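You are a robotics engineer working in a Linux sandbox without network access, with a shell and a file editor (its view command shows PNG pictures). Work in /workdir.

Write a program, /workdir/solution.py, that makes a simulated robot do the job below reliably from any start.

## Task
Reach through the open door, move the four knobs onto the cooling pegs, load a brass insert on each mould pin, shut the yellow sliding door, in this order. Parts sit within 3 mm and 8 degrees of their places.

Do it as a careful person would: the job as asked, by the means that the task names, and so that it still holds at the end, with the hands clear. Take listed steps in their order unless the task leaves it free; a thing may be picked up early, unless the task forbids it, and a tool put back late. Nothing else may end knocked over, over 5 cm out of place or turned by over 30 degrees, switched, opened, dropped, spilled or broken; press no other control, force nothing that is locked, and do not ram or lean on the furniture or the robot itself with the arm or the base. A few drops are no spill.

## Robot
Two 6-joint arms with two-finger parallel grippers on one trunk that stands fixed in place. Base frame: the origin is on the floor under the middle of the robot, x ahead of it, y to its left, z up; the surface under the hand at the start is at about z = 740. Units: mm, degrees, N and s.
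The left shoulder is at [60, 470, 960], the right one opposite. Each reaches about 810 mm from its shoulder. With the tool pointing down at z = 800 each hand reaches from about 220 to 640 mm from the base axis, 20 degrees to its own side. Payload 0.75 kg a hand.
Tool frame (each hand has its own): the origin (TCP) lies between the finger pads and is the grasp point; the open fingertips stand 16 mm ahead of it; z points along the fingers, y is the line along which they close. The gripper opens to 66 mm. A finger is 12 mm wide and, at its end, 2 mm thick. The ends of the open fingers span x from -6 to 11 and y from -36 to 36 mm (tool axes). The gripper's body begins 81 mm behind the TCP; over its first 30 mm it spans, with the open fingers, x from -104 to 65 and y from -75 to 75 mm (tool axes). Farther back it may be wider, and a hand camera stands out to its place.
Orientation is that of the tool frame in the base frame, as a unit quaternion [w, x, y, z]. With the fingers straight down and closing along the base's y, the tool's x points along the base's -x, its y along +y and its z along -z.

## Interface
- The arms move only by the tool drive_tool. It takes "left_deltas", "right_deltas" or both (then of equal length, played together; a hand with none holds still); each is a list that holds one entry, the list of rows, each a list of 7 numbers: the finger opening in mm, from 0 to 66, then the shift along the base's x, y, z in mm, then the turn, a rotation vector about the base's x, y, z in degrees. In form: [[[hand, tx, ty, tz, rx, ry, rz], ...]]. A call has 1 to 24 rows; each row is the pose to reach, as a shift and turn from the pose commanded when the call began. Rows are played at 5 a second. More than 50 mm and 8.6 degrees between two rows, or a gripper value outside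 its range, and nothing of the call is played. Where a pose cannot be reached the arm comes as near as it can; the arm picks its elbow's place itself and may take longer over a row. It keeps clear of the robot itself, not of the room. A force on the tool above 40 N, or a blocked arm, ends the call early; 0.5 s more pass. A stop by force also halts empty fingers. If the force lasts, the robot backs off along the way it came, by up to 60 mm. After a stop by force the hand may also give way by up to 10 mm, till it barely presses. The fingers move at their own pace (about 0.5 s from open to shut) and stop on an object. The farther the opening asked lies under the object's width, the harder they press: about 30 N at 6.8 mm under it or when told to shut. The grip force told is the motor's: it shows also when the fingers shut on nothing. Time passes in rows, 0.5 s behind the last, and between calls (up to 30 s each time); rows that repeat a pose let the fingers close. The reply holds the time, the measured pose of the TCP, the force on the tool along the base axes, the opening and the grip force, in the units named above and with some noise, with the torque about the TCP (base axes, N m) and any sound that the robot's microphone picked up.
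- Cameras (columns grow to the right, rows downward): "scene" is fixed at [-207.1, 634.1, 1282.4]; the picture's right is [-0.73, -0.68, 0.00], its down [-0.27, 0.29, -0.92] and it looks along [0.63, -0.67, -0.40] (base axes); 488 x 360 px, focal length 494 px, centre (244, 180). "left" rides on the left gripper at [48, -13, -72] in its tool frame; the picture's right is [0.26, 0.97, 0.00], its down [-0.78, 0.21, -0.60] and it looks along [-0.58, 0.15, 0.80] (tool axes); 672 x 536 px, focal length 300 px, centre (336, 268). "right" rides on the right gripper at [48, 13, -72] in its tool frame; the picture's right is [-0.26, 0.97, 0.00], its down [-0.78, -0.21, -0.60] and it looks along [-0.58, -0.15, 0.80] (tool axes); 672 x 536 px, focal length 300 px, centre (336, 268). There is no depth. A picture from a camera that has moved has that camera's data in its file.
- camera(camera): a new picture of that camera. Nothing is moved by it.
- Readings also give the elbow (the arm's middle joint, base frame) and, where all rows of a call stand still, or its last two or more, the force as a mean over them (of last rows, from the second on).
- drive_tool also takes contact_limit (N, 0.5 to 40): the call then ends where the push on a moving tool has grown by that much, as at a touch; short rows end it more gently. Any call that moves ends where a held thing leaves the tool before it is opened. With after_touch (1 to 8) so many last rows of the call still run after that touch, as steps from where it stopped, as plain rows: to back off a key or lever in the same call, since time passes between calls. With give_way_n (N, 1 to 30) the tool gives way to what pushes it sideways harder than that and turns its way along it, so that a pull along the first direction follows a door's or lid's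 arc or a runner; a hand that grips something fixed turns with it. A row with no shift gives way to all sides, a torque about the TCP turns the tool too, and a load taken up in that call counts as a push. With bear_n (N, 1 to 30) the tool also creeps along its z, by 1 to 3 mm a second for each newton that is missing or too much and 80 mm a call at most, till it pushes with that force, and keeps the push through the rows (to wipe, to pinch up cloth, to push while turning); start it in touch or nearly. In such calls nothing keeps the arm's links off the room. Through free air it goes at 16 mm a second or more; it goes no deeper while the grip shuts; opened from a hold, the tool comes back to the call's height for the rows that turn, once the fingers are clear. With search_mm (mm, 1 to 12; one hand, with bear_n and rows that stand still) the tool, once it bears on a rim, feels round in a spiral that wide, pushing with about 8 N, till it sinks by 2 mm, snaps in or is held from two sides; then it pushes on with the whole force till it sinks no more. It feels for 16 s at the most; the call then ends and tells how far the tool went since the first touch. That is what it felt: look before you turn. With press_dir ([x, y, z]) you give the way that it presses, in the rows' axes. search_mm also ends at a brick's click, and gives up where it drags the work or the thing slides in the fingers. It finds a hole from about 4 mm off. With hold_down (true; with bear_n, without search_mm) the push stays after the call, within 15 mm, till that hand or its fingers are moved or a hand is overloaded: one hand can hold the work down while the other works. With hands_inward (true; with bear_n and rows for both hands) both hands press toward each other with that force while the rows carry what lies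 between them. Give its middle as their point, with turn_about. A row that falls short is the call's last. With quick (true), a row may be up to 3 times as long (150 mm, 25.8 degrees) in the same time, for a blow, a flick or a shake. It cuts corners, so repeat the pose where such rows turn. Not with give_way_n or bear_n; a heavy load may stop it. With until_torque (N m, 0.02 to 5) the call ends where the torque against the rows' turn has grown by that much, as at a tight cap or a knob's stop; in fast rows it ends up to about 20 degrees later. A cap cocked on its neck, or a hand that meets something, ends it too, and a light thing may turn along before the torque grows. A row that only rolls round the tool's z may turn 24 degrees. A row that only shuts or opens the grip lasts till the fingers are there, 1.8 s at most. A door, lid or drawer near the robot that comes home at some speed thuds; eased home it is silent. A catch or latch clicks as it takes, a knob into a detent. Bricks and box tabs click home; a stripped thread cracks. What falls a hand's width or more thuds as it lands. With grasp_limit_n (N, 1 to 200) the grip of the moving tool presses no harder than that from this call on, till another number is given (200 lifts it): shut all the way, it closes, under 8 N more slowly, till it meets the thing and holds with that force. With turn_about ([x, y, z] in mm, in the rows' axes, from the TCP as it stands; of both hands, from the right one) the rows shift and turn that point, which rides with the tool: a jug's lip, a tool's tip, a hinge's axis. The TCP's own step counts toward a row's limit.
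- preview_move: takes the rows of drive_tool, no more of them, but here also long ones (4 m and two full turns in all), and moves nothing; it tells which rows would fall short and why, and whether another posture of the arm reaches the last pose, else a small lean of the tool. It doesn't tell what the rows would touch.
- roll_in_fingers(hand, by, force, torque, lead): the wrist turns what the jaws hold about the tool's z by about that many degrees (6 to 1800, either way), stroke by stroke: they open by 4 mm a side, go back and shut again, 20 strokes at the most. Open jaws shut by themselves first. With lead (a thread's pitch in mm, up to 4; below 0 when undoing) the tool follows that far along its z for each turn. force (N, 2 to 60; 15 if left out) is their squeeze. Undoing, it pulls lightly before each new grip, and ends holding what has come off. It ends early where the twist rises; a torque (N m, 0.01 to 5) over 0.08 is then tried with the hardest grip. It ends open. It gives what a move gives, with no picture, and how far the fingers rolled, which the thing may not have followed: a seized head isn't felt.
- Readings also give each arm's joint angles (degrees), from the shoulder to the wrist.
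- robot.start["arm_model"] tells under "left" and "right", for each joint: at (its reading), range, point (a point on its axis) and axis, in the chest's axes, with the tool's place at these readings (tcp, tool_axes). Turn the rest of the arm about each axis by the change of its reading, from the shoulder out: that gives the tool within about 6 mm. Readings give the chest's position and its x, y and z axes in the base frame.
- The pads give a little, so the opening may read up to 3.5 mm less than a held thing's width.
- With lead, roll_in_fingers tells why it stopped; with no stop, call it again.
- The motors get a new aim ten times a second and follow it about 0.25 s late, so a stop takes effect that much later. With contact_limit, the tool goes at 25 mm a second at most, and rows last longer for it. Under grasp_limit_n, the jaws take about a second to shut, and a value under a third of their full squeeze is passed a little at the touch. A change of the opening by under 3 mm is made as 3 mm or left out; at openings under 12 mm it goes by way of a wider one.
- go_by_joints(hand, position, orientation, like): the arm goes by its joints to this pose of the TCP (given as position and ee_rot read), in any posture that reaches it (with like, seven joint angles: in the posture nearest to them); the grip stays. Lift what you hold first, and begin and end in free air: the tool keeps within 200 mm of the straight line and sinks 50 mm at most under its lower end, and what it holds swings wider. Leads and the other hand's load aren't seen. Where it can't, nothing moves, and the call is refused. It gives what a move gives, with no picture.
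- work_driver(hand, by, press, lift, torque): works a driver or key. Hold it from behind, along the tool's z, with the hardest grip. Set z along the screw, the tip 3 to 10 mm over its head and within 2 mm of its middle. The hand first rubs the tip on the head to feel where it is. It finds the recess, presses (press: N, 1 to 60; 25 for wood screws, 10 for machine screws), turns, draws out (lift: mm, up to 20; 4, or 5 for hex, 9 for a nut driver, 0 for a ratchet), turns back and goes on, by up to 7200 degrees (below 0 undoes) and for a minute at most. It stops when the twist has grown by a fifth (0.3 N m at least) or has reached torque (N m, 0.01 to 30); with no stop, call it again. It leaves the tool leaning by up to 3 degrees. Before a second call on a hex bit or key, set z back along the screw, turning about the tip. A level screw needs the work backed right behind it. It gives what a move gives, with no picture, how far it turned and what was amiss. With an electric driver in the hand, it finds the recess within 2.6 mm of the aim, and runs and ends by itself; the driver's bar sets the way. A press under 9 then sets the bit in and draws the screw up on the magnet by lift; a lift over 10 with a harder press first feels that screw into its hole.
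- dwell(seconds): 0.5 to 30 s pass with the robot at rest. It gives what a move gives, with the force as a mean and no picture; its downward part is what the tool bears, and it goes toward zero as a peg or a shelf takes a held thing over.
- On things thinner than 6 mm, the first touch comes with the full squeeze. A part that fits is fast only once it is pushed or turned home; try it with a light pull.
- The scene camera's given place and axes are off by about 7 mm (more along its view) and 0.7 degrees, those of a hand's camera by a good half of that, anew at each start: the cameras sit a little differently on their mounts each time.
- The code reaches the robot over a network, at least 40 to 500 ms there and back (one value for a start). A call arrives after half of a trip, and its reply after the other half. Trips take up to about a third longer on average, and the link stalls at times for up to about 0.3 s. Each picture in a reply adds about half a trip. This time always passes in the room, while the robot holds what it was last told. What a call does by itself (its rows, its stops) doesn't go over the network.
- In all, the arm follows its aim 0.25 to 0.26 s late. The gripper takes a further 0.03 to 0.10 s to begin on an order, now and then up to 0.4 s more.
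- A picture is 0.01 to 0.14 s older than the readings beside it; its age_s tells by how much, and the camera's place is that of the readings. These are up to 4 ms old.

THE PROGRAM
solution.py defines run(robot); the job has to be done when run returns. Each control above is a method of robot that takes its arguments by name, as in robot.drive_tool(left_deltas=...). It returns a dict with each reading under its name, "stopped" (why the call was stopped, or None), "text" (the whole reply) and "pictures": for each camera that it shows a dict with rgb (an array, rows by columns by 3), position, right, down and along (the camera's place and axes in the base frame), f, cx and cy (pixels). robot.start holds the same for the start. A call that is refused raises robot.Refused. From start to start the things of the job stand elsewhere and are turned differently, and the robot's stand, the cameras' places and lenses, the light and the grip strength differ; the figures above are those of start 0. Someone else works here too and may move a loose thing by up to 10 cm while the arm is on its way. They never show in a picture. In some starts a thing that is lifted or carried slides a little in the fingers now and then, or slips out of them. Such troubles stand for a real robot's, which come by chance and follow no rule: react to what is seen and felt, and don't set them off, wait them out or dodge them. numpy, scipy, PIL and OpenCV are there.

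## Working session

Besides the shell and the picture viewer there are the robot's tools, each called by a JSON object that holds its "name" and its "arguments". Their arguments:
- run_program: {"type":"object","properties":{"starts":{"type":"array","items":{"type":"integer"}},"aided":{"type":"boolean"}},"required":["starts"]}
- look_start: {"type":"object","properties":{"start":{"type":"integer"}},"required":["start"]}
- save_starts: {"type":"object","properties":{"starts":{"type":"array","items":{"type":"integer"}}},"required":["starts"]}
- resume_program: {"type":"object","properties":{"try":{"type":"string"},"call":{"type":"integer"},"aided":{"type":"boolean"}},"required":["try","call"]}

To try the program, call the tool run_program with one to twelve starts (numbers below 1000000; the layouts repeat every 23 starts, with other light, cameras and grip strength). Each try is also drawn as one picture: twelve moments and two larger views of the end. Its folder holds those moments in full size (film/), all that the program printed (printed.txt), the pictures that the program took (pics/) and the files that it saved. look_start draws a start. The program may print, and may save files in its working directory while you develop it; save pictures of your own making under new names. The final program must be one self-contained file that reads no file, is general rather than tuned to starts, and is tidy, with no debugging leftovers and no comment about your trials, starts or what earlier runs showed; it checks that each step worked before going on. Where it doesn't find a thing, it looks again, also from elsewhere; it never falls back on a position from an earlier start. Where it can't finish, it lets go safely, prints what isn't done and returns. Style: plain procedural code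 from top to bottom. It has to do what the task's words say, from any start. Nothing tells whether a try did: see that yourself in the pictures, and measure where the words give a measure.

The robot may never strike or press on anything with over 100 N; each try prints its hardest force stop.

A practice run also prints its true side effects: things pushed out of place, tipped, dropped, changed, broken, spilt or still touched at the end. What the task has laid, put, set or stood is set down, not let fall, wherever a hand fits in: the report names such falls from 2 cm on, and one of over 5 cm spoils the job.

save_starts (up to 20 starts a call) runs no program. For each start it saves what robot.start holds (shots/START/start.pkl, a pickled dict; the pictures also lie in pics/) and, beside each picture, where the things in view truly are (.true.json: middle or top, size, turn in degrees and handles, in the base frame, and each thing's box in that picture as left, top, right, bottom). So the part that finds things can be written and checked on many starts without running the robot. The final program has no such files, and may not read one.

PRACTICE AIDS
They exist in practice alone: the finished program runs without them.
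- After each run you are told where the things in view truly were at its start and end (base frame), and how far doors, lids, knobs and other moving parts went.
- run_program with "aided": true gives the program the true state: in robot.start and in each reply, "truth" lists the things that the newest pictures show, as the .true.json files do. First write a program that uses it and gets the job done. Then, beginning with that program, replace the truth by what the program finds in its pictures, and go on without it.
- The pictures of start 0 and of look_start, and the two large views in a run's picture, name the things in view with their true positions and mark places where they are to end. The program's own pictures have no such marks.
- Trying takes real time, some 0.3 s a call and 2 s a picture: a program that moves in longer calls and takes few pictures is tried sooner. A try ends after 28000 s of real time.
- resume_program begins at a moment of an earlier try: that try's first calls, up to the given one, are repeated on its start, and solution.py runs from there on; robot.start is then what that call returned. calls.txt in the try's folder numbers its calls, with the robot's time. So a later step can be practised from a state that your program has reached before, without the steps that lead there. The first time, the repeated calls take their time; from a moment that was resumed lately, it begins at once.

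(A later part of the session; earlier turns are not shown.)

```bash
cd /workdir; cat src/p1.py
```

```text
"""Take the four knobs off the mould, load a brass insert on each pin and shut the door.

The hand cameras see the machine's edges, which tell both where the machine stands and how far the
arms' readings are off. Every part is looked at again before it is gripped, while it is held and
after it is let go. Lengths are in mm, angles in degrees.
"""
from contextlib import suppress
from itertools import product
from types import SimpleNamespace

import cv2
import numpy as np
from scipy.linalg import block_diag
from scipy.optimize import linear_sum_assignment
from scipy.sparse.csgraph import dijkstra
from scipy.spatial.transform import Rotation

UP = np.array([0.0, 0.0, 1.0])
HANDS = ("left", "right")
LOG = []
NOTE = TRACE = SEEN = SNAP = lambda *a: None

# ---------------------------------------------------------------------------------------------
# The equipment. x and y count from the middle of the mould, z from the floor. Each frame has its
# own shift and turn, which is measured; the machine's carries the others.
# ---------------------------------------------------------------------------------------------
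FRAMES = ("machine", "mould", "cooling", "rack", "door")
TABLE_Z = 740.0
MOULD_Z = 835.0
PLATE_Z = 752.0
DOOR_TRAVEL = 395.0
HANDLE = np.array([-126.2, 235.4, 930.0])
HANDLE_RADIUS, HANDLE_HALF = 8.0, 66.0
DISC_RADIUS = 21.8
PIN_RADIUS, PIN_TOP_RADIUS = 4.0, 2.9
PIN_HEIGHT = {"mould": 15.0, "cooling": 13.8, "rack": 6.8}
PINS = {
    "mould": [(x, y, MOULD_Z) for x in (42.2, -42.2) for y in (43.6, -43.6)],
    "cooling": [(-193.0, -190.0 + 70.0 * k, PLATE_Z) for k in (1.5, 0.5, -0.5, -1.5)],
    "rack": [(-193.0, 170.0 + 50.0 * k, PLATE_Z) for k in (1.5, 0.5, -0.5, -1.5)],
}

SPOTS = [(-130.0, y, TABLE_Z) for y in range(-200, 151, 50)] + [(x, 10.0, TABLE_Z) for x in (-170, -205)]

# Colour mixes (red, green, blue) that are higher inside an outline than outside.
YELLOW = np.array([0.5, 0.5, -1.0])
BLUISH = np.array([-1.0, 0.0, 1.0])
STEEL = np.array([-4.0, 0.0, 4.0])
DARK_STEEL = np.array([1.5, 0.0, -2.5])
BRIGHT = np.array([0.33, 0.34, 0.33])
REDDISH = np.array([1.0, 0.0, 0.0])
BRASS = np.array([1.2, 0.0, -2.0])
GREY = np.column_stack([BRIGHT + 0.3 * REDDISH, 2 * BLUISH, 2 * BLUISH - 0.7 * BRIGHT, -BLUISH])

# name: frame, lowest corner, highest corner, colour of the outline if it serves as a landmark
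BOXES = {
    "table": ("machine", (-330, -1200, 700), (700, 1200, TABLE_Z), None),
    "sill": ("machine", (-92.6, -210, TABLE_Z), (-66, 600, 754), None),
    "bed": ("machine", (-67, -210, TABLE_Z), (440, 210, 779.7), None),
    "slide": ("mould", (-69.5, -97, 783), (69.5, 97, 789.5), None),
    "runners": ("machine", (-66, -91, 779.7), (400, 91, 784.5), None),
    "mould": ("mould", (-63.7, -84.6, 789.5), (62.2, 84.6, MOULD_Z), DARK_STEEL),
    "left panel": ("machine", (-48, 200, 779.7), (402.6, 205, 860.2), YELLOW),
    "right panel": ("machine", (-48, -205, 779.7), (402.6, -200, 860.2), YELLOW),
    "left pane": ("machine", (-48, 202, 866), (440, 205, 1300), None),
    "right pane": ("machine", (-48, -205, 866), (440, -202, 1300), None),
    "left post": ("machine", (-66, 194.8, 779.7), (-48, 210, 1300), YELLOW),
    "right post": ("machine", (-66, -210, 779.7), (-48, -194.8, 1300), YELLOW),
    "top rail": ("machine", (-100, -215, 1275), (-47, 610, 1320), None),
    "press": ("machine", (170, -150, 925), (420, 150, 1300), None),
    "door": ("door", (-85.8, 195.6, 758), (-75.5, 605, 1280), YELLOW),
    "handle foot": ("door", (-126, 227.4, 862), (-86, 243.4, 878), None),
    "handle head": ("door", (-126, 227.4, 982), (-86, 243.4, 998), None),
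    "cooling": ("cooling", (-234.7, -339.6, TABLE_Z), (-165.6, -40.7, PLATE_Z), BLUISH),
    "rack": ("rack", (-224.8, 60.5, TABLE_Z), (-175.5, 279.8, PLATE_Z), -BRIGHT),
}
DOOR_BOXES = ("door", "handle", "handle foot", "handle head")
SILL_EDGE = ("machine", (-92.6, -209.7, 753.6), (-70, 190, 753.6), STEEL)
# Room kept free for the leaflet stand beside the machine, and the robot's own deck (base frame).
LEAFLET_ROOM = [((-150, -750, 740), (200, -225, 830)), ((-110, -750, 740), (200, -225, 920)),
                ((-50, -750, 740), (200, -225, 1010)), ((-215, -750, 740), (200, -400, 800))]
DECK = ((-220, -620, 780), (178, 620, 833))

# rings: radius and height above the middle along the part's outline; grip_at: height of the grip
KNOB = SimpleNamespace(name="knob", rings=((22, -14), (19, 9), (15.5, 14)), half=14.0, radius=22.0,
                       colour=GREY, likely=0.65, sure=0.85, reversible=False, goal="cooling",
                       opening=58.0, gaps=(22, 47), grip_at=-3.0)
INSERT = SimpleNamespace(name="insert", rings=((7.8, -9), (7.8, 9)), half=9.0, radius=8.0,
                         colour=BRASS, likely=0.5, sure=0.7, reversible=True, goal="mould",
                         opening=34.0, gaps=(9, 19.5), grip_at=1.2)
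BORE_RADIUS, BORE_END = 4.4, 8.6
FLUTES = 16
EDGE_ERROR = 0.3

# ---------------------------------------------------------------------------------------------
# The hand (tool frame). A finger's y counts outward from its gripping face.
# ---------------------------------------------------------------------------------------------
GRIP_POINT = np.array([3.5, 0.0, 11.0])
FINGER_EDGES = np.array([[(8.6, -0.7, 14.9), (0.1, -0.9, 14.6)],
                         [(-0.1, -0.9, 15.4), (-23.9, 5.6, -52.1)],
                         [(8.6, 0.6, 16.8), (18.5, 20.5, -30.8)]])
FINGER_PIECES = [np.array(p, float) for p in (
    [(8.5, 0, 17), (0, 0, 15.5), (8.5, 2, 17), (0, 2, 15.5), (-29, 8, -50), (-29, 25, -50),
     (17, 6, -33), (18, 19, -33), (15, 8, -55), (15, 25, -55)],
    [(x, y, z) for x, z in ((17, -33), (27, -42), (28, -48), (24, -56), (21, -66), (-29, -50),
                            (-25, -66)) for y in (6, 25)])]
# z, and the spans in x and y there
FINGER_SECTIONS = ((16.5, 0, 8.6, -0.9, 1.2), (11, -1.7, 9.8, -0.5, 3), (4, -4.3, 11.3, 0.2, 5.7),
                   (-5, -7.6, 13.2, 1.1, 9.3), (-16, -12, 15.5, 2.2, 13.6), (-29, -17, 18, 3.5, 19.5),
                   (-43, -23, 28, 5, 25), (-57, -27, 25, 6, 25))
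# Middle and radius: the fingers' rail, the brackets on both sides and the wrist.
BODY_SPHERES = (*((0, y, -88, 28) for y in (-52, -26, 0, 26, 52)), (38, 0, -105, 25),
                (-82, 0, -112, 31), (-45, 0, -128, 26), (0, 0, -125, 38), (0, 0, -160, 38),
                (0, 0, -198, 38))
HOVER = 38.0
DEAR = 10.0
ROUGH = 30.0
RELEASE = 14.0
HANDLE_GRIP = np.array([3.0, 0.0, 5.0])
# The attitudes of the hand to choose from.
YAWS = np.arange(-180.0, 180.0, 10.0)
SKEWS = np.array([-20.0, -10.0, 0.0, 10.0, 20.0])
LEANS = np.arange(-50.0, 81.0, 5.0)
# Half the dead band of each joint, and the joints' range with some room to spare.
PLAY = np.array([0.14, 0.28, 0.32, 0.15, 0.15, 0.15])
JOINT_LOW = np.array([-120.0, -60.0, 28.0, -162.0, 14.0, -164.0])
JOINT_HIGH = np.array([120.0, 66.0, 169.0, 162.0, 118.0, 164.0])


class Setback(Exception):
    """A step did not work and has to be tried again."""


class GiveUp(Exception):
    """A step cannot be done."""


# ---------------------------------------------------------------------------------------------
# Geometry and kinematics
# ---------------------------------------------------------------------------------------------
def unit(v):
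    return v / np.maximum(np.linalg.norm(v, axis=-1, keepdims=True), 1e-9)


def rotation(vector):
    return Rotation.from_rotvec(vector, degrees=True).as_matrix()


def rotation_vector(matrix):
    return Rotation.from_matrix(matrix).as_rotvec(degrees=True)


def about(axis, angle):
    """Rotation matrices about the axis of that index, for an angle or an array of them."""
    angle = np.radians(angle)
    i, j = (axis + 1) % 3, (axis + 2) % 3
    matrix = np.zeros(np.shape(angle) + (3, 3))
    matrix[..., axis, axis] = 1.0
    matrix[..., i, i] = matrix[..., j, j] = np.cos(angle)
    matrix[..., j, i] = np.sin(angle)
    matrix[..., i, j] = -np.sin(angle)
    return matrix


def angle_between(a, b):
    return np.degrees(np.arccos(np.clip(np.sum(unit(a) * unit(b), axis=-1), -1, 1)))


def across(axis):
    """Two unit vectors square to the axis and to each other; the first is level."""
    first = unit(np.cross(UP, axis)) if abs(axis[2]) < 0.9999 else np.array([0.0, 1.0, 0.0])
    return np.array([first, np.cross(axis, first)])


def hand_attitude(yaw, lean):
    """Tool axes with the fingers closing level and leaning from straight down toward yaw."""
    return about(2, yaw) @ about(1, 180.0 - np.asarray(lean))


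def chain(arm, q):
    """Elbow, wrist, TCP and tool axes for one or many sets of the six joint angles."""
    q = np.asarray(q, float)
    swing = about(2, arm.side * q[..., 0])
    elbow = arm.shoulder + (swing @ about(1, q[..., 1] + arm.crook))[..., 2] * arm.lengths[0]
    forearm = swing @ about(1, q[..., 1] + q[..., 2])
    wrist = elbow + forearm[..., 2] * arm.lengths[1]
    axes = (forearm @ about(2, arm.side * q[..., 3]) @ about(1, q[..., 4])
            @ about(2, arm.side * q[..., 5]))
    return elbow, wrist, wrist + axes[..., 2] * arm.lengths[2], axes


def forward(arm, q):
    return chain(arm, q)[2:]


def inverse(arm, position, axes):
    """Joint angles for one or many tool poses, with the elbow up. Out of reach, the elbow is
    straight, which lies outside the joints' range."""
    upper, fore, hand = arm.lengths
    to_wrist = position - axes[..., 2] * hand - arm.shoulder
    heading = np.degrees(np.arctan2(to_wrist[..., 1], to_wrist[..., 0]))
    span = np.linalg.norm(to_wrist, axis=-1)
    aim = angle_between(to_wrist, UP)
    rise, drop = (np.degrees(np.arccos(np.clip((a * a + span ** 2 - b * b) / (2 * a * span), -1, 1)))
                  for a, b in ((upper, fore), (fore, upper)))
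    rest = np.swapaxes(about(2, heading) @ about(1, aim + drop), -1, -2) @ axes
    return np.stack([arm.side * heading, aim - rise - arm.crook, rise + drop + arm.crook,
                     arm.side * np.degrees(np.arctan2(rest[..., 1, 2], rest[..., 0, 2])),
                     np.degrees(np.arccos(np.clip(rest[..., 2, 2], -1, 1))),
                     arm.side * np.degrees(np.arctan2(rest[..., 2, 1], -rest[..., 2, 0]))], axis=-1)


def joints_near(arm, q, position, axes=None):
    """The joint angles nearest to q that give this position and, if given, these axes."""
    for _ in range(2):
        positions, attitudes = forward(arm, q + np.vstack([np.zeros(6), 0.01 * np.eye(6)]))
        misses = position - positions
        if axes is not None:
            misses = np.hstack([misses, 5 * rotation_vector(axes @ np.swapaxes(attitudes, 1, 2))])
        slope = (misses[0] - misses[1:]).T / 0.01
        q = q + np.linalg.solve(slope.T @ slope + 0.01 * np.eye(6), slope.T @ misses[0])
    return q


def picture_axes(picture):
    return Rotation.from_matrix(np.column_stack([picture[k] for k in ("right", "down", "along")])
                                ).as_matrix()


def take_reading(arm, reply):
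    """Note an arm's joints and grip from a reply; the TCP's reading refines the joints'."""
    coarse = np.delete(np.array(reply[arm.name + "_joint angles"], float), 2)
    arm.q = joints_near(arm, coarse, np.array(reply[arm.name + "_position"], float))
    arm.gap = float(reply[arm.name + "_finger_gap"])
    arm.force = np.array(reply[arm.name + "_wrist_force"], float)


def new_arm(start, name):
    model = start["arm_model"][name]
    shoulder, elbow, wrist = (np.array(model["point"][k], float) for k in (1, 3, 5))
    upper = elbow - shoulder
    outward = about(2, -np.sign(shoulder[1]) * model["at"][0])[:, 0]
    arm = SimpleNamespace(
        name=name, side=-np.sign(shoulder[1]), index=12 * HANDS.index(name),
        shoulder=shoulder + np.array(start["chest position"]),
        lengths=np.linalg.norm([upper, wrist - elbow, np.array(model["tcp"]) - wrist], axis=1),
        crook=np.degrees(np.arctan2(upper @ outward, upper[2])) - model["at"][1],
        opening=66.0, held=None, grip=None, parked=False)
    take_reading(arm, start)
    arm.command = arm.q.copy()
    position, axes = forward(arm, arm.q)
    picture = start["pictures"][name]
    arm.mount = (np.array(picture["position"]) - position) @ axes, axes.T @ picture_axes(picture)
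    return arm


# ---------------------------------------------------------------------------------------------
# What is believed about the arms' errors and the equipment's place (a Kalman filter). For each
# arm: six joint offsets, the camera's shift and its turn; for each frame: x, y and turn.
# ---------------------------------------------------------------------------------------------
def new_world(robot):
    arm_spread = [1.0, 1.0, 1.0, 2.5, 2.0, 2.5] + [3.5] * 3 + [0.3] * 3
    frame_spread = [30, 30, 5] + [3, 3, 0.5] + [4, 4, 0.7] * 2 + [1, 6, 0.05]
    return SimpleNamespace(
        robot=robot, arms=[new_arm(robot.start, name) for name in HANDS], parts=[],
        state=np.zeros(39), cov=np.diag(np.square(2 * arm_spread + frame_spread)),
        turn_of=KNOB, knob_lost=False, lost_at=None, searched=False, leaflet_back=0.0, setbacks=0,
        detours=0, random=np.random.default_rng(0))


def frame_slice(frame):
    return slice(24 + 3 * FRAMES.index(frame), 27 + 3 * FRAMES.index(frame))


def frame_pose(state, frame):
    """Origin and axes of a frame in the base frame."""
    x, y, turn = state[frame_slice("machine")]
    origin, axes = np.array([x, y, 0.0]), about(2, turn)
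    if frame != "machine":
        x, y, turn = state[frame_slice(frame)]
        origin, axes = origin + axes @ [x, y, 0.0], axes @ about(2, turn)
    return origin, axes


def placed(state, frame, points):
    origin, axes = frame_pose(state, frame)
    return origin + np.asarray(points, float) @ axes.T


def true_joints(world, arm):
    return arm.q + world.state[arm.index:arm.index + 6]


def tool_pose(world, arm):
    return forward(arm, true_joints(world, arm))


def camera_at(state, view):
    """The camera of a view, with the errors of this state taken out."""
    errors = state[view.arm.index:view.arm.index + 12]
    position, axes = forward(view.arm, view.q + errors[:6])
    return SimpleNamespace(position=position + axes @ (view.arm.mount[0] + errors[6:9]),
                           axes=axes @ rotation(errors[9:]) @ view.arm.mount[1],
                           f=view.f, centre=view.centre, tool=(position, axes))


def slopes(function, x):
    """A function's values at x, and their derivatives."""
    now = function(x)
    return now, np.array([(function(x + 0.01 * d) - now) / 0.01 for d in np.eye(len(x))]).T


def fit_step(misses, estimate, prior, prior_cov, scale):
    """One robust Gauss-Newton step. misses(x) gives errors in units of their spread; those over
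    scale count less and less. Returns the new estimate and its covariance."""
    now, slope = slopes(misses, estimate)
    stiffness = np.linalg.inv(prior_cov)
    step = np.zeros(len(estimate))
    for _ in range(6):
        weighted = slope.T / (1 + ((now + slope @ step) / scale) ** 2) ** 2
< truncated lines 321-462 >
...e, axis, radius, count=40):
    turn = np.linspace(0, 2 * np.pi, count, endpoint=False)
    return centre + radius * np.column_stack([np.cos(turn), np.sin(turn)]) @ across(axis)


def round_outline(camera, corners, count):
    """Points along the outline of a convex body, and the outward normals in the picture."""
    pixels = project(camera, corners)
    hull = cv2.convexHull(pixels.astype(np.float32), returnPoints=False)[:, 0]
    hull = np.append(hull, hull[0])
    run = np.append(0, np.cumsum(np.linalg.norm(np.diff(pixels[hull], axis=0), axis=1)))
    stops = np.linspace(0, run[-1], count, endpoint=False)
    points = np.column_stack([np.interp(stops, run, corners[hull, k]) for k in range(3)])
    pixels = project(camera, points)
    normals = unit(np.roll(pixels, 1, 0) - np.roll(pixels, -1, 0))[:, ::-1] * [1, -1]
    return points, normals * np.sign(np.sum((pixels - pixels.mean(0)) * normals))


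def line_outline(camera, start, end, outward, count):
    """Points along a straight edge, and its normals in the picture on the outward side."""
    points = start + np.outer((np.arange(count) + 0.5) / count, end - start)
    pixels = project(camera, points)
    normals = unit(project(camera, points + unit(end - start)) - pixels)[:, ::-1] * [1, -1]
    side = np.sum((project(camera, points + outward) - pixels) * normals, axis=1)
    return points, normals * np.sign(side)[:, None]


def box_outlines(camera, pose, low, high):
    """The edges of a box between a face that the camera sees and one that it doesn't."""
    origin, axes = pose
    eye = (camera.position - origin) @ axes
    corners = np.array([low, high], float)
    facing = np.array([eye < corners[0], eye > corners[1]])
    for k, a, b in product(range(3), (0, 1), (0, 1)):
        i, j = (k + 1) % 3, (k + 2) % 3
        if facing[a, i] != facing[b, j] and high[k] - low[k] > 25:
            ends, outward = corners.copy(), np.zeros(3)
            ends[:, i], ends[:, j] = corners[a, i], corners[b, j]
            outward[[i, j]] = 2 * a - 1, 2 * b - 1
            yield line_outline(camera, *(origin + ends @ axes.T), axes @ outward,
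                               int((high[k] - low[k]) / 6))


def landmarks(state, camera):
    """The outlines of the equipment, each as frame, colour, points and normals."""
    marks = [(frame, colour, *edge) for frame, low, high, colour in (*BOXES.values(), SILL_EDGE)
             if colour is not None
             for edge in box_outlines(camera, frame_pose(state, frame), low, high)]
    handle = placed(state, "door", HANDLE)
    marks += [("door", -YELLOW, *line_outline(camera, edge - 48 * UP, edge + 48 * UP, edge - handle, 16))
              for edge in handle + np.outer([-1, 1], HANDLE_RADIUS * across(unit(handle - camera.position))[0])]
    rounds = [("mould", BRIGHT, foot, DISC_RADIUS, 60) for foot in PINS["mould"]]
    rounds += [(frame, REDDISH, foot + UP * PIN_HEIGHT[frame], PIN_TOP_RADIUS, 16)
               for frame in ("cooling", "rack") for foot in PINS[frame]]
    for frame, colour, centre, radius, count in rounds:
        corners = placed(state, frame, circle(np.array(centre), UP, radius))
        if np.all((corners - camera.position) @ camera.axes[:, 2] > 20):
            points, normals = round_outline(camera, corners, count)
            whole = (frame != "mould") | (np.abs((points - placed(state, frame, UP))
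                                                 @ frame_pose(state, frame)[1][:, 0]) < 60.0)
            marks.append((frame, colour, points[whole], normals[whole]))
    return marks


def contrast(inside, outside, colour):
    """How much more of a colour, or of any of several, lies inside than outside, relative to the
    brightness."""
    step = (inside - outside) @ colour
    if colour.ndim == 2:
        step = step.max(axis=-1)
    return step / ((inside + outside) @ BRIGHT / 2 + 25)


def outline_match(view, points, normals, colour, width):
    """For each point from -1 to 1, how well the picture shows an edge there; and which of the
    points lie in the picture."""
    pixels = project(view.camera, points)
    step = contrast(sample(view.rgb, pixels - width * normals),
                    sample(view.rgb, pixels + width * normals), colour)
    return np.clip(step / 0.4, -1, 1), in_picture(view, points)


def edge_steps(view, pixels, normals, colour, reach):
    """Offsets along the normals, in half pixels up to reach, and the step in colour at each."""
    offsets = np.arange(-reach - 2.5, reach + 2.6, 0.5)
    profile = sample(view.rgb, pixels[:, None] + offsets[:, None] * normals[:, None])
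    inside = (profile[:, :-8] + profile[:, 1:-7] + profile[:, 2:-6] + profile[:, 3:-5]) / 4
    outside = (profile[:, 5:-3] + profile[:, 6:-2] + profile[:, 7:-1] + profile[:, 8:]) / 4
    level = profile.mean(1, keepdims=True)
    return offsets[4:-4], contrast(level + (inside - outside) / 2, level - (inside - outside) / 2, colour)


def find_edges(view, pixels, normals, colour, reach):
    """The best edge within reach along each normal: its pixel, and whether there is one."""
    offsets, steps = edge_steps(view, pixels, normals, colour, reach)
    best = 1 + np.argmax((steps * np.exp(-0.5 * (offsets / reach) ** 2))[:, 1:-1], axis=1)
    rows = np.arange(len(pixels))
    for _ in range(2):
        climb = np.sign(steps[rows, best + 1] - steps[rows, best - 1]).astype(int)
        best = np.clip(np.where(steps[rows, best + climb] > steps[rows, best], best + climb, best),
                       1, len(offsets) - 2)
    before, peak, after = (steps[rows, best + k] for k in (-1, 0, 1))
    shift = offsets[best] + 0.25 * (after - before) / np.maximum(2 * peak - before - after, 1e-6)
    return pixels + shift[:, None] * normals, (peak > 0.1) & (peak >= np.maximum(before, after))


# ---------------------------------------------------------------------------------------------
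# Measuring the camera's mount, the arms' errors and the equipment's place
# ---------------------------------------------------------------------------------------------
def finger_outlines(camera, gap):
    """Three edges near the tip of each finger, as points and normals."""
    edges = []
    for side in (-1, 1):
        middle = finger_points(camera, gap, side, np.array([-2.0, 8.0, -15.0]))
        for edge in FINGER_EDGES:
            start, end = finger_points(camera, gap, side, edge)
            edges.append(line_outline(camera, start, end, unit((start + end) / 2 - middle), 20))
    return [np.array(column) for column in zip(*edges)]


def measure_mount(world, views):
    """Find how a camera sits on its hand from where its views show the open fingers. True if
    each of their edges was found."""
    shift = slice(views[0].arm.index + 6, views[0].arm.index + 9)
    camera, gap = camera_at(world.state, views[0]), views[0].gap
    points, normals = (column.reshape(120, -1) for column in finger_outlines(camera, gap))
    best = np.zeros(3)
    for spread, width in ((4.0, 4.0), (1.2, 2.0)):
        tries = best + spread * world.random.normal(size=(4000, 3))
        pixels = project(camera, points - (tries @ camera.tool[1].T)[:, None])
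        steps = [contrast(sample(view.rgb, pixels - width * normals),
                          sample(view.rgb, pixels + width * normals), -BRIGHT) for view in views]
        best = tries[np.argmax(np.clip(steps, -0.3, 0.6).mean((0, 2)))]

    def pixels_for(state):
        camera = camera_at(state, views[0])
        return project(camera, finger_outlines(camera, gap)[0].reshape(-1, 3))

    def misses(state):
        return np.sum((pixels_for(state) - edges) * normals, axis=-1)[found] / 2.5

    estimate = world.state.copy()
    estimate[shift] += best
    for reach in (5.0, 3.0):
        edges, found = (np.array(column) for column in zip(
            *(find_edges(view, pixels_for(estimate), normals, -BRIGHT, reach) for view in views)))
        estimate, cov = fit_step(misses, estimate, world.state, world.cov, reach / 5)
    world.state, world.cov = estimate, cov
    found[found] = np.abs(misses(estimate)) < 0.6
    LOG.append(("wide", found.any(0).reshape(6, -1).mean(1)))
    return found.any(0).reshape(6, -1).mean(1).min() > 0.5


def measure_attitude(world, view):
    """Turn the camera till the picture's straight lines run along the machine's axes."""
    grey = (255 * (view.rgb @ BRIGHT / 255) ** 0.6).astype(np.uint8)
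    lines = cv2.createLineSegmentDetector().detect(grey)[0].reshape(-1, 2, 2) + 0.5
    lengths = np.linalg.norm(lines[:, 0] - lines[:, 1], axis=1)
    lines, weights = lines[lengths > 25], np.minimum(lengths[lengths > 25], 120)

    def planes(state):
        rays = rays_through(camera_at(state, view), lines)
        return unit(np.cross(rays[:, 0], rays[:, 1])) @ frame_pose(state, "machine")[1]

    normals, best = planes(world.state), np.zeros(3)
    for spread, sharpness in (((7, 7, 20), 0.02), ((1.5, 1.5, 1.5), 0.006)):
        tries = best + world.random.uniform(-1, 1, (12000, 3)) * spread
        off = np.abs(rotation(tries) @ normals.T).min(1)
        best = tries[np.argmax(np.exp(-(off / sharpness) ** 2) @ weights)]

    def attitude(state):
        return frame_pose(state, "machine")[1].T @ camera_at(state, view).axes

    seen, estimate = rotation(best) @ attitude(world.state), world.state
    for _ in range(2):
        estimate, cov = fit_step(lambda s: rotation_vector(attitude(s) @ seen.T) / 0.4,
                                 estimate, world.state, world.cov, 1e3)
    world.state, world.cov = estimate, cov


def search_frame(world, views, frame, xs, ys, step):
    """Move a frame to where its outlines fit the views best, near any of these shifts."""
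    index = frame_slice(frame).start
    nearby = np.array(list(product(np.linspace(-step / 2, step / 2, 11), repeat=2)))
    best = (-np.inf, None)
    for node in product(xs, ys):
        state = world.state.copy()
        state[index:index + 2] = node
        shifts = np.pad(nearby, ((0, 0), (0, 1))) @ frame_pose(state, frame)[1].T
        score = np.zeros(len(nearby))
        for view in views:
            for own, colour, points, normals in landmarks(state, view.camera):
                if frame in ("machine", own):
                    match, shown = outline_match(view, points[::2] + shifts[:, None], normals[::2],
                                                 colour, 4.0)
                    score += np.sum((match - 0.2) * shown, axis=1)
        best = max(best, (score.max(), tuple(node + nearby[np.argmax(score)])))
    world.state[index:index + 2] = best[1]


def likeliest_change(world, slope, strengths):
    """The change of state that puts most outline points on edges. slope tells how it moves each
    point along its normal, strengths how strong the edges are there, in steps of half a pixel."""
    root = np.linalg.cholesky(world.cov)
    effects, sizes, directions = np.linalg.svd(slope @ root, full_matrices=False)
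    effects, directions = (effects * sizes)[:, :9], directions[:9]
    stride = np.linalg.norm(effects, axis=0) / np.sqrt(len(effects))
    rows, middle = np.arange(len(strengths)), strengths.shape[1] // 2
    tries = world.random.normal(size=(2500, len(directions))) * world.random.uniform(0, 3.5, (2500, 1))
    for blur in (7.0, 5.0, 3.5, 2.5, 1.8, 1.2):
        kernel = np.exp(-0.5 * (np.arange(-3 * blur, 3 * blur, 0.5) / blur) ** 2)
        merit = np.max([np.roll(strengths, k - len(kernel) // 2, 1) * weight
                        for k, weight in enumerate(kernel)], axis=0)
        columns = np.clip(np.rint(2 * tries @ effects.T).astype(int) + middle, 0, 2 * middle)
        scores = merit[rows, columns].sum(1) - 0.5 * np.square(tries).sum(1)
        best = tries[np.argsort(-scores)[:100]]
        jumps = world.random.normal(size=(1500, len(directions))) * np.minimum(0.3 * blur / stride, 0.6)
        tries = np.vstack([best, np.tile(best, (15, 1)) + jumps])
    LOG.append(("wide", np.round(stride, 1), np.round(best[0], 1)))
    return root @ (best[0] @ directions)


def measure_place(world, view):
    """Fit the equipment's outlines to a view. Returns how many points of each frame fit, and how
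    many should have."""
    drift = np.zeros(len(world.state))
    drift[frame_slice("mould").start:] = [0.2, 0.2, 0.02] * 3 + [0.1, 0.5, 0.0]
    world.cov = world.cov + np.diag(drift ** 2)
    set_camera(world, view)
    obstacles = in_the_way(world, view, keep_free=True)
    marks = landmarks(world.state, view.camera)
    points, normals = (np.concatenate([m[k] for m in marks]) for k in (2, 3))
    owner = np.concatenate([np.full(len(m[2]), k) for k, m in enumerate(marks)])
    shown = in_picture(view, points)
    shown[shown] = in_sight(view.camera.position, obstacles, points[shown])
    points, normals, owner = points[shown], normals[shown], owner[shown]
    frames = np.array([FRAMES.index(m[0]) for m in marks])[owner]

    def poses(state):
        origins, axes = zip(*(frame_pose(state, frame) for frame in FRAMES))
        return np.array(origins)[frames], np.array(axes)[frames]

    origins, axes = poses(world.state)
    local = np.einsum("ni,nij->nj", points - origins, axes)

    def pixels(state):
        origins, axes = poses(state)
        return project(camera_at(state, view), origins + np.einsum("nij,nj->ni", axes, local))

    def by_outline(function, state, reach):
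        return [function(view, pixels(state)[owner == k], normals[owner == k], marks[k][1], reach)
                for k in np.unique(owner)]

    def misses(state):
        return (np.sum((pixels(state) - edges) * normals, axis=1) / spread)[found]

    # The points of one outline share the error of its place in the model.
    shared = EDGE_ERROR * view.f / np.linalg.norm(points - view.camera.position, axis=1)
    spread = np.sqrt(1.0 + np.bincount(owner)[owner] * shared ** 2)
    strengths = np.concatenate([steps for _, steps in by_outline(edge_steps, world.state, 45.0)])
    slope = slopes(lambda state: np.sum(pixels(state) * normals, axis=1), world.state)[1]
    estimate = world.state + likeliest_change(world, slope, np.clip(strengths / 0.35, 0, 1))
    for reach in (5.0, 4.0, 3.0):
        edges, found = (np.concatenate(column) for column in zip(*by_outline(find_edges, estimate, reach)))
        estimate, cov = fit_step(misses, estimate, world.state, world.cov, 0.6 * reach / spread[found])
    world.state, world.cov = estimate, cov
    set_camera(world, view)
    fitting = frames[found][np.abs(misses(estimate)) * spread[found] < 1.0 + 2 * shared[found]]
    view.debug = (pixels(estimate), edges, found, normals, points, owner, marks)
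    return {frame: (int(np.sum(fitting == k)), int(np.sum(frames == k)))
            for k, frame in enumerate(FRAMES)}


def loosen_arm(world, arm, way):
    """An arm's errors change a little as its posture does."""
    joints = np.arange(arm.index, arm.index + 6)
    world.cov[joints, joints] += np.square([0.04, 0.08, 0.08, 0.1, 0.1, 0.1]) * min(way / 60, 2)
```

```bash
cd /workdir; cat src/p3.py
```

```text
# ---------------------------------------------------------------------------------------------
# Room for the arm, and paths
# ---------------------------------------------------------------------------------------------
def hand_spheres(arm, gap):
    """Centres (tool frame) and radii of spheres that cover the hand and what it holds."""
    spheres = [(x, side * (gap / 2 + y), z, 0.04 * (16.5 - z))
               for z, back, front, inner, outer in FINGER_SECTIONS for side in (-1, 1)
               for x in (back, (back + front) / 2, front) for y in (inner, outer)]
    spheres += [*BODY_SPHERES, (55, 15 * arm.side, -80, 19)]
    if arm.held:
        centre, axis = arm.grip
        spheres += [(*point, 0) for r, h in arm.held.kind.rings
                    for point in circle(centre + h * axis, axis, r, 10)]
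    spheres = np.array(spheres, float)
    return spheres[:, :3], spheres[:, 3]


def arm_cones(world, arm):
    elbow, wrist, position, _ = chain(arm, true_joints(world, arm))
    return [((a + b) / 2, unit(b - a), np.linalg.norm(b - a) / 2 + 25, radius, radius)
            for a, b, radius in ((arm.shoulder, elbow, 50), (elbow, wrist, 50), (wrist, position, 110))]


def other_arm(world, arm):
    return world.arms[arm is world.arms[0]]


def clearance(arm, obstacles, joints, gap):
    """The least distance of the arm from the obstacles at each of these sets of joint angles."""
    centres, radii = hand_spheres(arm, gap)
    radii = np.append(radii, [38] * 4 + [48])
    room = []
    for batch in np.split(joints, range(40, len(joints), 40)):
        elbow, wrist, position, axes = chain(arm, batch)
        points = np.concatenate([position[:, None] + centres @ axes.transpose(0, 2, 1),
                                 np.linspace(wrist, elbow, 6, axis=1)[:, 1:]], axis=1)
        room.append((distance_to(obstacles, points) - radii).min(1))
    return np.concatenate(room)


def reachable(joints):
    return np.all((joints > JOINT_LOW) & (joints < JOINT_HIGH), axis=-1)


def posture_cost(joints):
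    """Low for postures far from a straight elbow, a straight wrist and a twisted hand."""
    return ((np.maximum(90 - joints[..., 2], 0) / 32) ** 2 + np.maximum(35 - joints[..., 4], 0) / 10
            + np.maximum(joints[..., 4] - 100, 0) / 15 + np.log1p((joints[..., 3] / 70) ** 2)
            + np.log1p((joints[..., 5] / 80) ** 2))


def way(start, end):
    """About how far the parts of the hand travel between two sets of joint angles."""
    return np.linalg.norm((end - start) * [9, 9, 7, 3, 4, 2], axis=-1)


def hand_marks(arm, joints):
    """Where the TCP and the hand's farthest corner are."""
    positions, attitudes = forward(arm, joints)
    return np.stack([positions, positions + attitudes @ [-100.0, 0.0, -110.0]], axis=-2)


def waypoints(world, arm, ends, spread):
    """Joint angles drawn by chance round the ends of a move and between them, mostly farther back
    and higher. Some keep the hand's attitude and some the wrist's joints."""
    draw = world.random
    between = ends[0] + np.clip(draw.uniform(-0.6, 1.6, (400, 1)), 0, 1) * (ends[1] - ends[0])
    positions, attitudes = forward(arm, between)
    size = spread * draw.uniform(0.15, 1, (400, 1))
    nodes = inverse(arm, positions + size * draw.uniform((-150, -90, -20), (30, 90, 170), (400, 3)),
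                    rotation(size * draw.normal(0, 10, (400, 3))) @ attitudes)
    nodes[::2, 3:] = between[::2, 3:] + size[::2] * draw.normal(0, 10, (200, 3))
    return nodes[reachable(nodes)]


def find_path(world, arm, goal):
    """Joint angles to pass through so that the arm keeps clear of everything."""
    obstacles = solids(world, extra=arm_cones(world, other_arm(world, arm)))
    gap = max(arm.gap, arm.opening)
    ends = np.array([true_joints(world, arm), goal])
    room_at_ends = clearance(arm, obstacles, ends, gap)

    def clear(joints, margin):
        gone = np.linalg.norm(hand_marks(arm, joints)[:, None] - hand_marks(arm, ends), axis=-1).max(-1)
        needed = np.min(room_at_ends - 1.5 + gone * margin / 180, axis=1)
        return clearance(arm, obstacles, joints, gap) >= np.minimum(needed, margin)

    def clear_between(start, end, margin):
        return clear(np.linspace(start, end, 3 + int(way(start, end) / 10)), margin).all()

    if clear_between(*ends, 22.0):
        return ends[1:]
    for margin, spread in ((22.0, 0.6), (22.0, 1.2), (14.0, 1.0), (9.0, 1.6)):
        nodes = waypoints(world, arm, ends, spread)
        nodes = np.vstack([ends, nodes[clear(nodes, 1.2 * margin)]])
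        lengths = way(nodes[:, None], nodes) ** 1.1 + 80
        proven = set()
        for _ in range(200):
            total, before = dijkstra(lengths, indices=1, return_predecessors=True)
            if not np.isfinite(total[0]):
                break
            route = [0]
            while route[-1] != 1:
                route.append(before[route[-1]])
            for a, b in zip(route, route[1:]):
                if (a, b) not in proven and not clear_between(nodes[a], nodes[b], margin):
                    lengths[a, b] = lengths[b, a] = np.inf
                    break
                proven.add((a, b))
            else:
                return nodes[route[1:]]
    raise Setback(f"the {arm.name} arm finds no free path")


# ---------------------------------------------------------------------------------------------
# Moving. A joint only follows once its command leads it by its play, so the commands do.
# ---------------------------------------------------------------------------------------------
def play(world, arm, commands, **options):
    """Send commanded joint angles as rows. Returns why the arm was stopped, or None."""
    start, start_axes = forward(arm, arm.command)
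    positions, attitudes = forward(arm, np.asarray(commands))
    rows = np.column_stack([np.full(len(positions), arm.opening), positions - start,
                            rotation_vector(attitudes @ start_axes.T)])
    before = arm.q
    reply = world.robot.drive_tool(**{arm.name + "_deltas": [rows.tolist()]}, **options)
    for each in world.arms:
        take_reading(each, reply)
    arm.command = arm.q.copy() if reply["stopped"] else np.array(commands[-1])
    loosen_arm(world, arm, way(before, arm.q))
    carry_along(world, arm)
    TRACE(world, arm, before, reply)
    return reply["stopped"]


def carry_along(world, arm):
    if arm.held:
        position, axes = tool_pose(world, arm)
        arm.held.centre, arm.held.axis = position + axes @ arm.grip[0], axes @ arm.grip[1]


def joint_play(arm):
    """Half of each joint's dead band; the shoulder's grows with the load."""
    reach = np.linalg.norm((forward(arm, arm.q)[0] - arm.shoulder)[:2])
    return PLAY + [0, 0.0009 * reach, 0, 0, 0, 0]


def short_steps(arm, commands):
    """The commands after the first, with more put between those too far apart for a row."""
    positions, attitudes = forward(arm, commands)
    shifts = np.linalg.norm(np.diff(positions, axis=0), axis=1)
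    turns = np.linalg.norm(rotation_vector(attitudes[1:] @ attitudes[:-1].transpose(0, 2, 1)), axis=1)
    return np.concatenate([np.linspace(start, end, 2 + int(max(shift / 45, turn / 7.5)))[1:]
                           for start, end, shift, turn in zip(commands, commands[1:], shifts, turns)])


def follow(world, arm, changes):
    """Take the joints through these changes, one a row."""
    start, half_play = arm.q, joint_play(arm)
    lead, last, commands = arm.command - start, np.zeros(6), []
    for change in changes:
        turning = np.abs(change - last) > 0.025
        ahead = np.sign(change - last)
        lead = np.where(turning, ahead * np.maximum(half_play, ahead * lead), lead)
        last = np.where(turning, change, last)
        commands.append(start + change + lead)
    commands = short_steps(arm, np.array([arm.command, *commands, commands[-1]]))
    for batch in np.array_split(commands, 1 + (len(commands) - 1) // 22):
        stopped = play(world, arm, batch)
        if arm.held and arm.gap < arm.held.kind.gaps[0]:
            raise Setback(f"the {arm.held.kind.name} slipped out of the fingers")
        if stopped:
            raise Setback(f"the {arm.name} arm was stopped: {stopped}")
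    free = (np.abs(arm.q - start) > 0.12) & (np.abs(arm.q - start - last) < 0.6 * np.abs(last) + 0.1)
    arm.command = np.where(free, arm.q + np.sign(lead) * half_play, arm.command)


def go(world, arm, goal, pace=28.0):
    """Move straight in the joints to these true angles, by about pace mm a row."""
    change = goal - true_joints(world, arm)
    steps = np.array([0.5] + [1.0] * int(way(0, change) / pace) + [0.5])
    follow(world, arm, np.outer(np.cumsum(steps) / steps.sum(), change))


def nudge(world, arm, shift):
    """Shift the TCP a little, with the wrist's joints left as they are."""
    joints = true_joints(world, arm)
    positions = forward(arm, joints + np.vstack([np.zeros(6), 0.01 * np.eye(6)[:3]]))[0]
    joints[:3] += 0.85 * np.linalg.solve((positions[1:] - positions[0]).T / 0.01, shift)
    go(world, arm, joints, pace=4.0)


def glide(world, arm, position, axes, pace=7.0):
    """Move the TCP straight to a pose nearby, by about pace mm a row."""
    start, start_axes = tool_pose(world, arm)
    turn = rotation_vector(axes @ start_axes.T)
    count = 2 + int((np.linalg.norm(position - start) + 3 * np.linalg.norm(turn)) / pace)
    share = np.linspace(0, 1, count + 1)[1:, None]
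    joints = inverse(arm, start + share * (position - start), rotation(share * turn) @ start_axes)
    if not np.all((joints > JOINT_LOW - 7) & (joints < JOINT_HIGH + 7)):
        raise Setback(f"the {arm.name} arm does not reach")
    follow(world, arm, joints - true_joints(world, arm))


def strain(arm):
    """How far the command leads the TCP beyond what the joints' play explains."""
    lead, half_play = arm.command - arm.q, joint_play(arm)
    return forward(arm, arm.q + lead - np.clip(lead, -half_play, half_play))[0] - forward(arm, arm.q)[0]


def relax(world, arm):
    """Take back whatever the command leads the joints by, so that the hand no longer presses."""
    play(world, arm, np.linspace(arm.command, arm.q, 5)[1:])


def set_fingers(world, arm, opening):
    arm.opening = opening
    play(world, arm, [arm.command] * 3)


def travel(world, arm, position, axes):
    """Go to a pose on a free path, with the other arm out of the way."""
    idle = other_arm(world, arm)
    if not idle.parked:
        park(world, idle)
    arm.parked = False
    take_path(world, arm, inverse(arm, position, axes))


def take_path(world, arm, goal):
    for joints in find_path(world, arm, goal):
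        go(world, arm, joints)


def park(world, arm):
    position = arm.shoulder + [150, 60 * arm.side, 20]
    take_path(world, arm, inverse(arm, position, hand_attitude(20 * arm.side, 0)))
    arm.parked = True


def take_view(world, arm):
    view = new_view(arm, world.robot.camera(camera=arm.name)["pictures"][arm.name])
    arm.q = view.q
    carry_along(world, arm)
    return view


def look(world, arm):
    view = take_view(world, arm)
    try:
        study(world, view)
    finally:
        SEEN(world, view)
    return view
```

```bash
cd /workdir; sed -n 318,465p src/p1.py
```

```text
    step = np.zeros(len(estimate))
    for _ in range(6):
        weighted = slope.T / (1 + ((now + slope @ step) / scale) ** 2) ** 2
        cov = np.linalg.inv(weighted @ slope + stiffness)
        step = cov @ (stiffness @ (prior - estimate) - weighted @ now)
    return estimate + step, cov


# ---------------------------------------------------------------------------------------------
# Distances to the equipment and the parts
# ---------------------------------------------------------------------------------------------
def pin_places(world, frame):
    return placed(world.state, frame, PINS[frame])


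def among(thing, things):
    return any(thing is other for other in things)


def part_cone(part, grown=0.0):
    kind = part.kind
    return part.centre, part.axis, kind.half + grown, kind.radius + grown, kind.rings[1][0] + grown


def solids(world, without=(), extra=(), keep_free=True):
    """All that stands about, except the named boxes and the given parts: boxes (axes, middle along
    them, half size) and cones (middle, axis, half height, radius at the foot and at the top)."""
    poses = {frame: frame_pose(world.state, frame) for frame in FRAMES}
    boxes = [(poses[frame], low, high) for name, (frame, low, high, _) in BOXES.items()
             if name not in without] + [((np.zeros(3), np.eye(3)), *DECK)]
    if keep_free:
        boxes += [(poses["machine"], np.add(low, (world.leaflet_back, 0, 0)), high) for low, high in LEAFLET_ROOM]
    boxes = [(axes, origin @ axes + np.add(high, low) / 2, np.subtract(high, low) / 2)
             for (origin, axes), low, high in boxes]
    cones = [(arm.shoulder - 100 * UP, UP, 120, 70, 70) for arm in world.arms] + list(extra)
    cones += [(foot + UP * height / 2, UP, height / 2, PIN_RADIUS, PIN_RADIUS)
              for frame, height in PIN_HEIGHT.items() if "pins" not in without
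              for foot in pin_places(world, frame)]
    if "handle" not in without:
        cones += [(placed(world.state, "door", HANDLE), UP, HANDLE_HALF, HANDLE_RADIUS, HANDLE_RADIUS)]
    cones += [part_cone(part) for part in world.parts
              if not among(part, [*without, *(arm.held for arm in world.arms)])]
    return [[np.array(column, np.float32) for column in zip(*rows)] for rows in (boxes, cones)]


def cone_distances(cones, points):
    """Signed distances of points (coordinate, cone, point) from their cones."""
    centres, directions, heights, feet, tops = (column.T[..., None] for column in cones)
    along = ((points - centres) * directions).sum(0)
    radius = feet + (tops - feet) * np.clip(0.5 + along / (2 * heights), 0, 1)
    side = np.sqrt(np.maximum(np.square(points - centres).sum(0) - along ** 2, 0)) - radius
    end = np.abs(along) - heights
    return np.hypot(np.maximum(side, 0), np.maximum(end, 0)) + np.minimum(np.maximum(side, end), 0)


def distance_to(obstacles, points):
    """Signed distance from each point to the nearest obstacle."""
    (axes, middles, halves), cones = obstacles
    flat = points.reshape(-1, 3).astype(np.float32).T
    out = np.abs(axes.transpose(2, 0, 1) @ flat - middles.T[..., None]) - halves.T[..., None]
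    boxes = np.sqrt(np.square(np.maximum(out, 0)).sum(0)) + np.minimum(out.max(0), 0)
    return np.minimum(boxes.min(0), cone_distances(cones, flat[:, None]).min(0)).reshape(points.shape[:-1])


def in_sight(eye, obstacles, points):
    """Which points no obstacle hides from an eye."""
    (axes, middles, halves), cones = obstacles
    length = np.linalg.norm(eye - points, axis=1)
    toward = unit(eye - points)
    faces = np.multiply.outer([-1, 1], halves - 0.7) + middles
    crossings = (faces[:, :, None] - points @ axes) / (toward @ axes + 1e-9)
    enter, leave = crossings.min(0).max(-1), crossings.max(0).min(-1)
    seen = ~np.any(np.maximum(enter, 2.5) < np.minimum(leave, length), axis=0)
    nearest = np.einsum("cnk,nk->cn", cones[0][:, None] - points, toward)
    for share in (-1.0, -0.5, 0.0, 0.5, 1.0):
        gone = np.clip(nearest + share * cones[2][:, None], 2.5, length)
        seen &= cone_distances(cones, points.T[:, None] + gone * toward.T[:, None]).min(0) > -0.7
    return seen


def floor_under(world, points):
    """Height of the surface that a part at each of these points would rest on."""
    points = np.asarray(points, float)
    height = np.full(points.shape[:-1], TABLE_Z)
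    for name in ("sill", "bed", "runners", "slide", "mould", "cooling", "rack"):
        frame, low, high, _ = BOXES[name]
        origin, axes = frame_pose(world.state, frame)
        local = (points[..., :2] - origin[:2]) @ axes[:2, :2]
        over = np.all((local >= low[:2]) & (local <= high[:2]), axis=-1)
        height = np.where(over, np.maximum(height, high[2]), height)
    return np.where(points[..., 0] < DECK[1][0], DECK[1][2], height)


# ---------------------------------------------------------------------------------------------
# Pictures: outlines and the edges found along them
# ---------------------------------------------------------------------------------------------
def new_view(arm, picture):
    axes = picture_axes(picture) @ arm.mount[1].T
    q = joints_near(arm, arm.q, np.array(picture["position"]) - axes @ arm.mount[0], axes)
    rgb = np.asarray(picture["rgb"], np.float32)[..., :3]
    return SimpleNamespace(arm=arm, q=q, gap=arm.gap, f=float(picture["f"]),
                           centre=np.array([picture["cx"], picture["cy"]], float),
                           rgb=cv2.GaussianBlur(rgb, (0, 0), 0.7))


def project(camera, points):
    local = (points - camera.position) @ camera.axes
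    return camera.centre + camera.f * local[..., :2] / np.maximum(local[..., 2:], 1.0)


def rays_through(camera, pixels):
    flat = (pixels - camera.centre) / camera.f
    return unit(np.concatenate([flat, np.ones(flat.shape[:-1] + (1,))], axis=-1) @ camera.axes.T)


def sample(image, pixels, mode=cv2.INTER_LINEAR):
    """The image's values at pixels of any shape."""
    flat = np.clip(pixels.reshape(-1, 2) - 0.5, -9, 9999).astype(np.float32)
    values = cv2.remap(image, np.resize(flat, (len(flat) // 500 + 1, 500, 2)), None, mode,
                       borderMode=cv2.BORDER_REPLICATE)
    return values.reshape(-1, *image.shape[2:])[:len(flat)].reshape(pixels.shape[:-1] + image.shape[2:])


def finger_points(camera, gap, side, points):
    position, axes = camera.tool
    return position + ((points + [0, gap / 2, 0]) * [1, side, 1]) @ axes.T


def set_camera(world, view, rim=3):
    """Give the view its camera as now believed, and mark what the fingers leave free."""
    view.camera = camera_at(world.state, view)
    free = np.ones(view.rgb.shape[:2], np.uint8)
    for side, piece in product((-1, 1), FINGER_PIECES):
        corners = project(view.camera, finger_points(view.camera, view.gap, side, piece))
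        cv2.fillConvexPoly(free, cv2.convexHull(np.round(corners).astype(np.int32)), 0)
    free[[0, -1]] = free[:, [0, -1]] = 0
    view.free = cv2.erode(free, np.ones((2 * rim + 1, 2 * rim + 1), np.uint8))


def in_picture(view, points):
    ahead = (points - view.camera.position) @ view.camera.axes[:, 2] > 20
    return ahead & (sample(view.free, project(view.camera, points), cv2.INTER_NEAREST) > 0)


def circle(centre, axis, radius, count=40):
    turn = np.linspace(0, 2 * np.pi, count, endpoint=False)
    return centre + radius * np.column_stack([np.cos(turn), np.sin(turn)]) @ across(axis)
```

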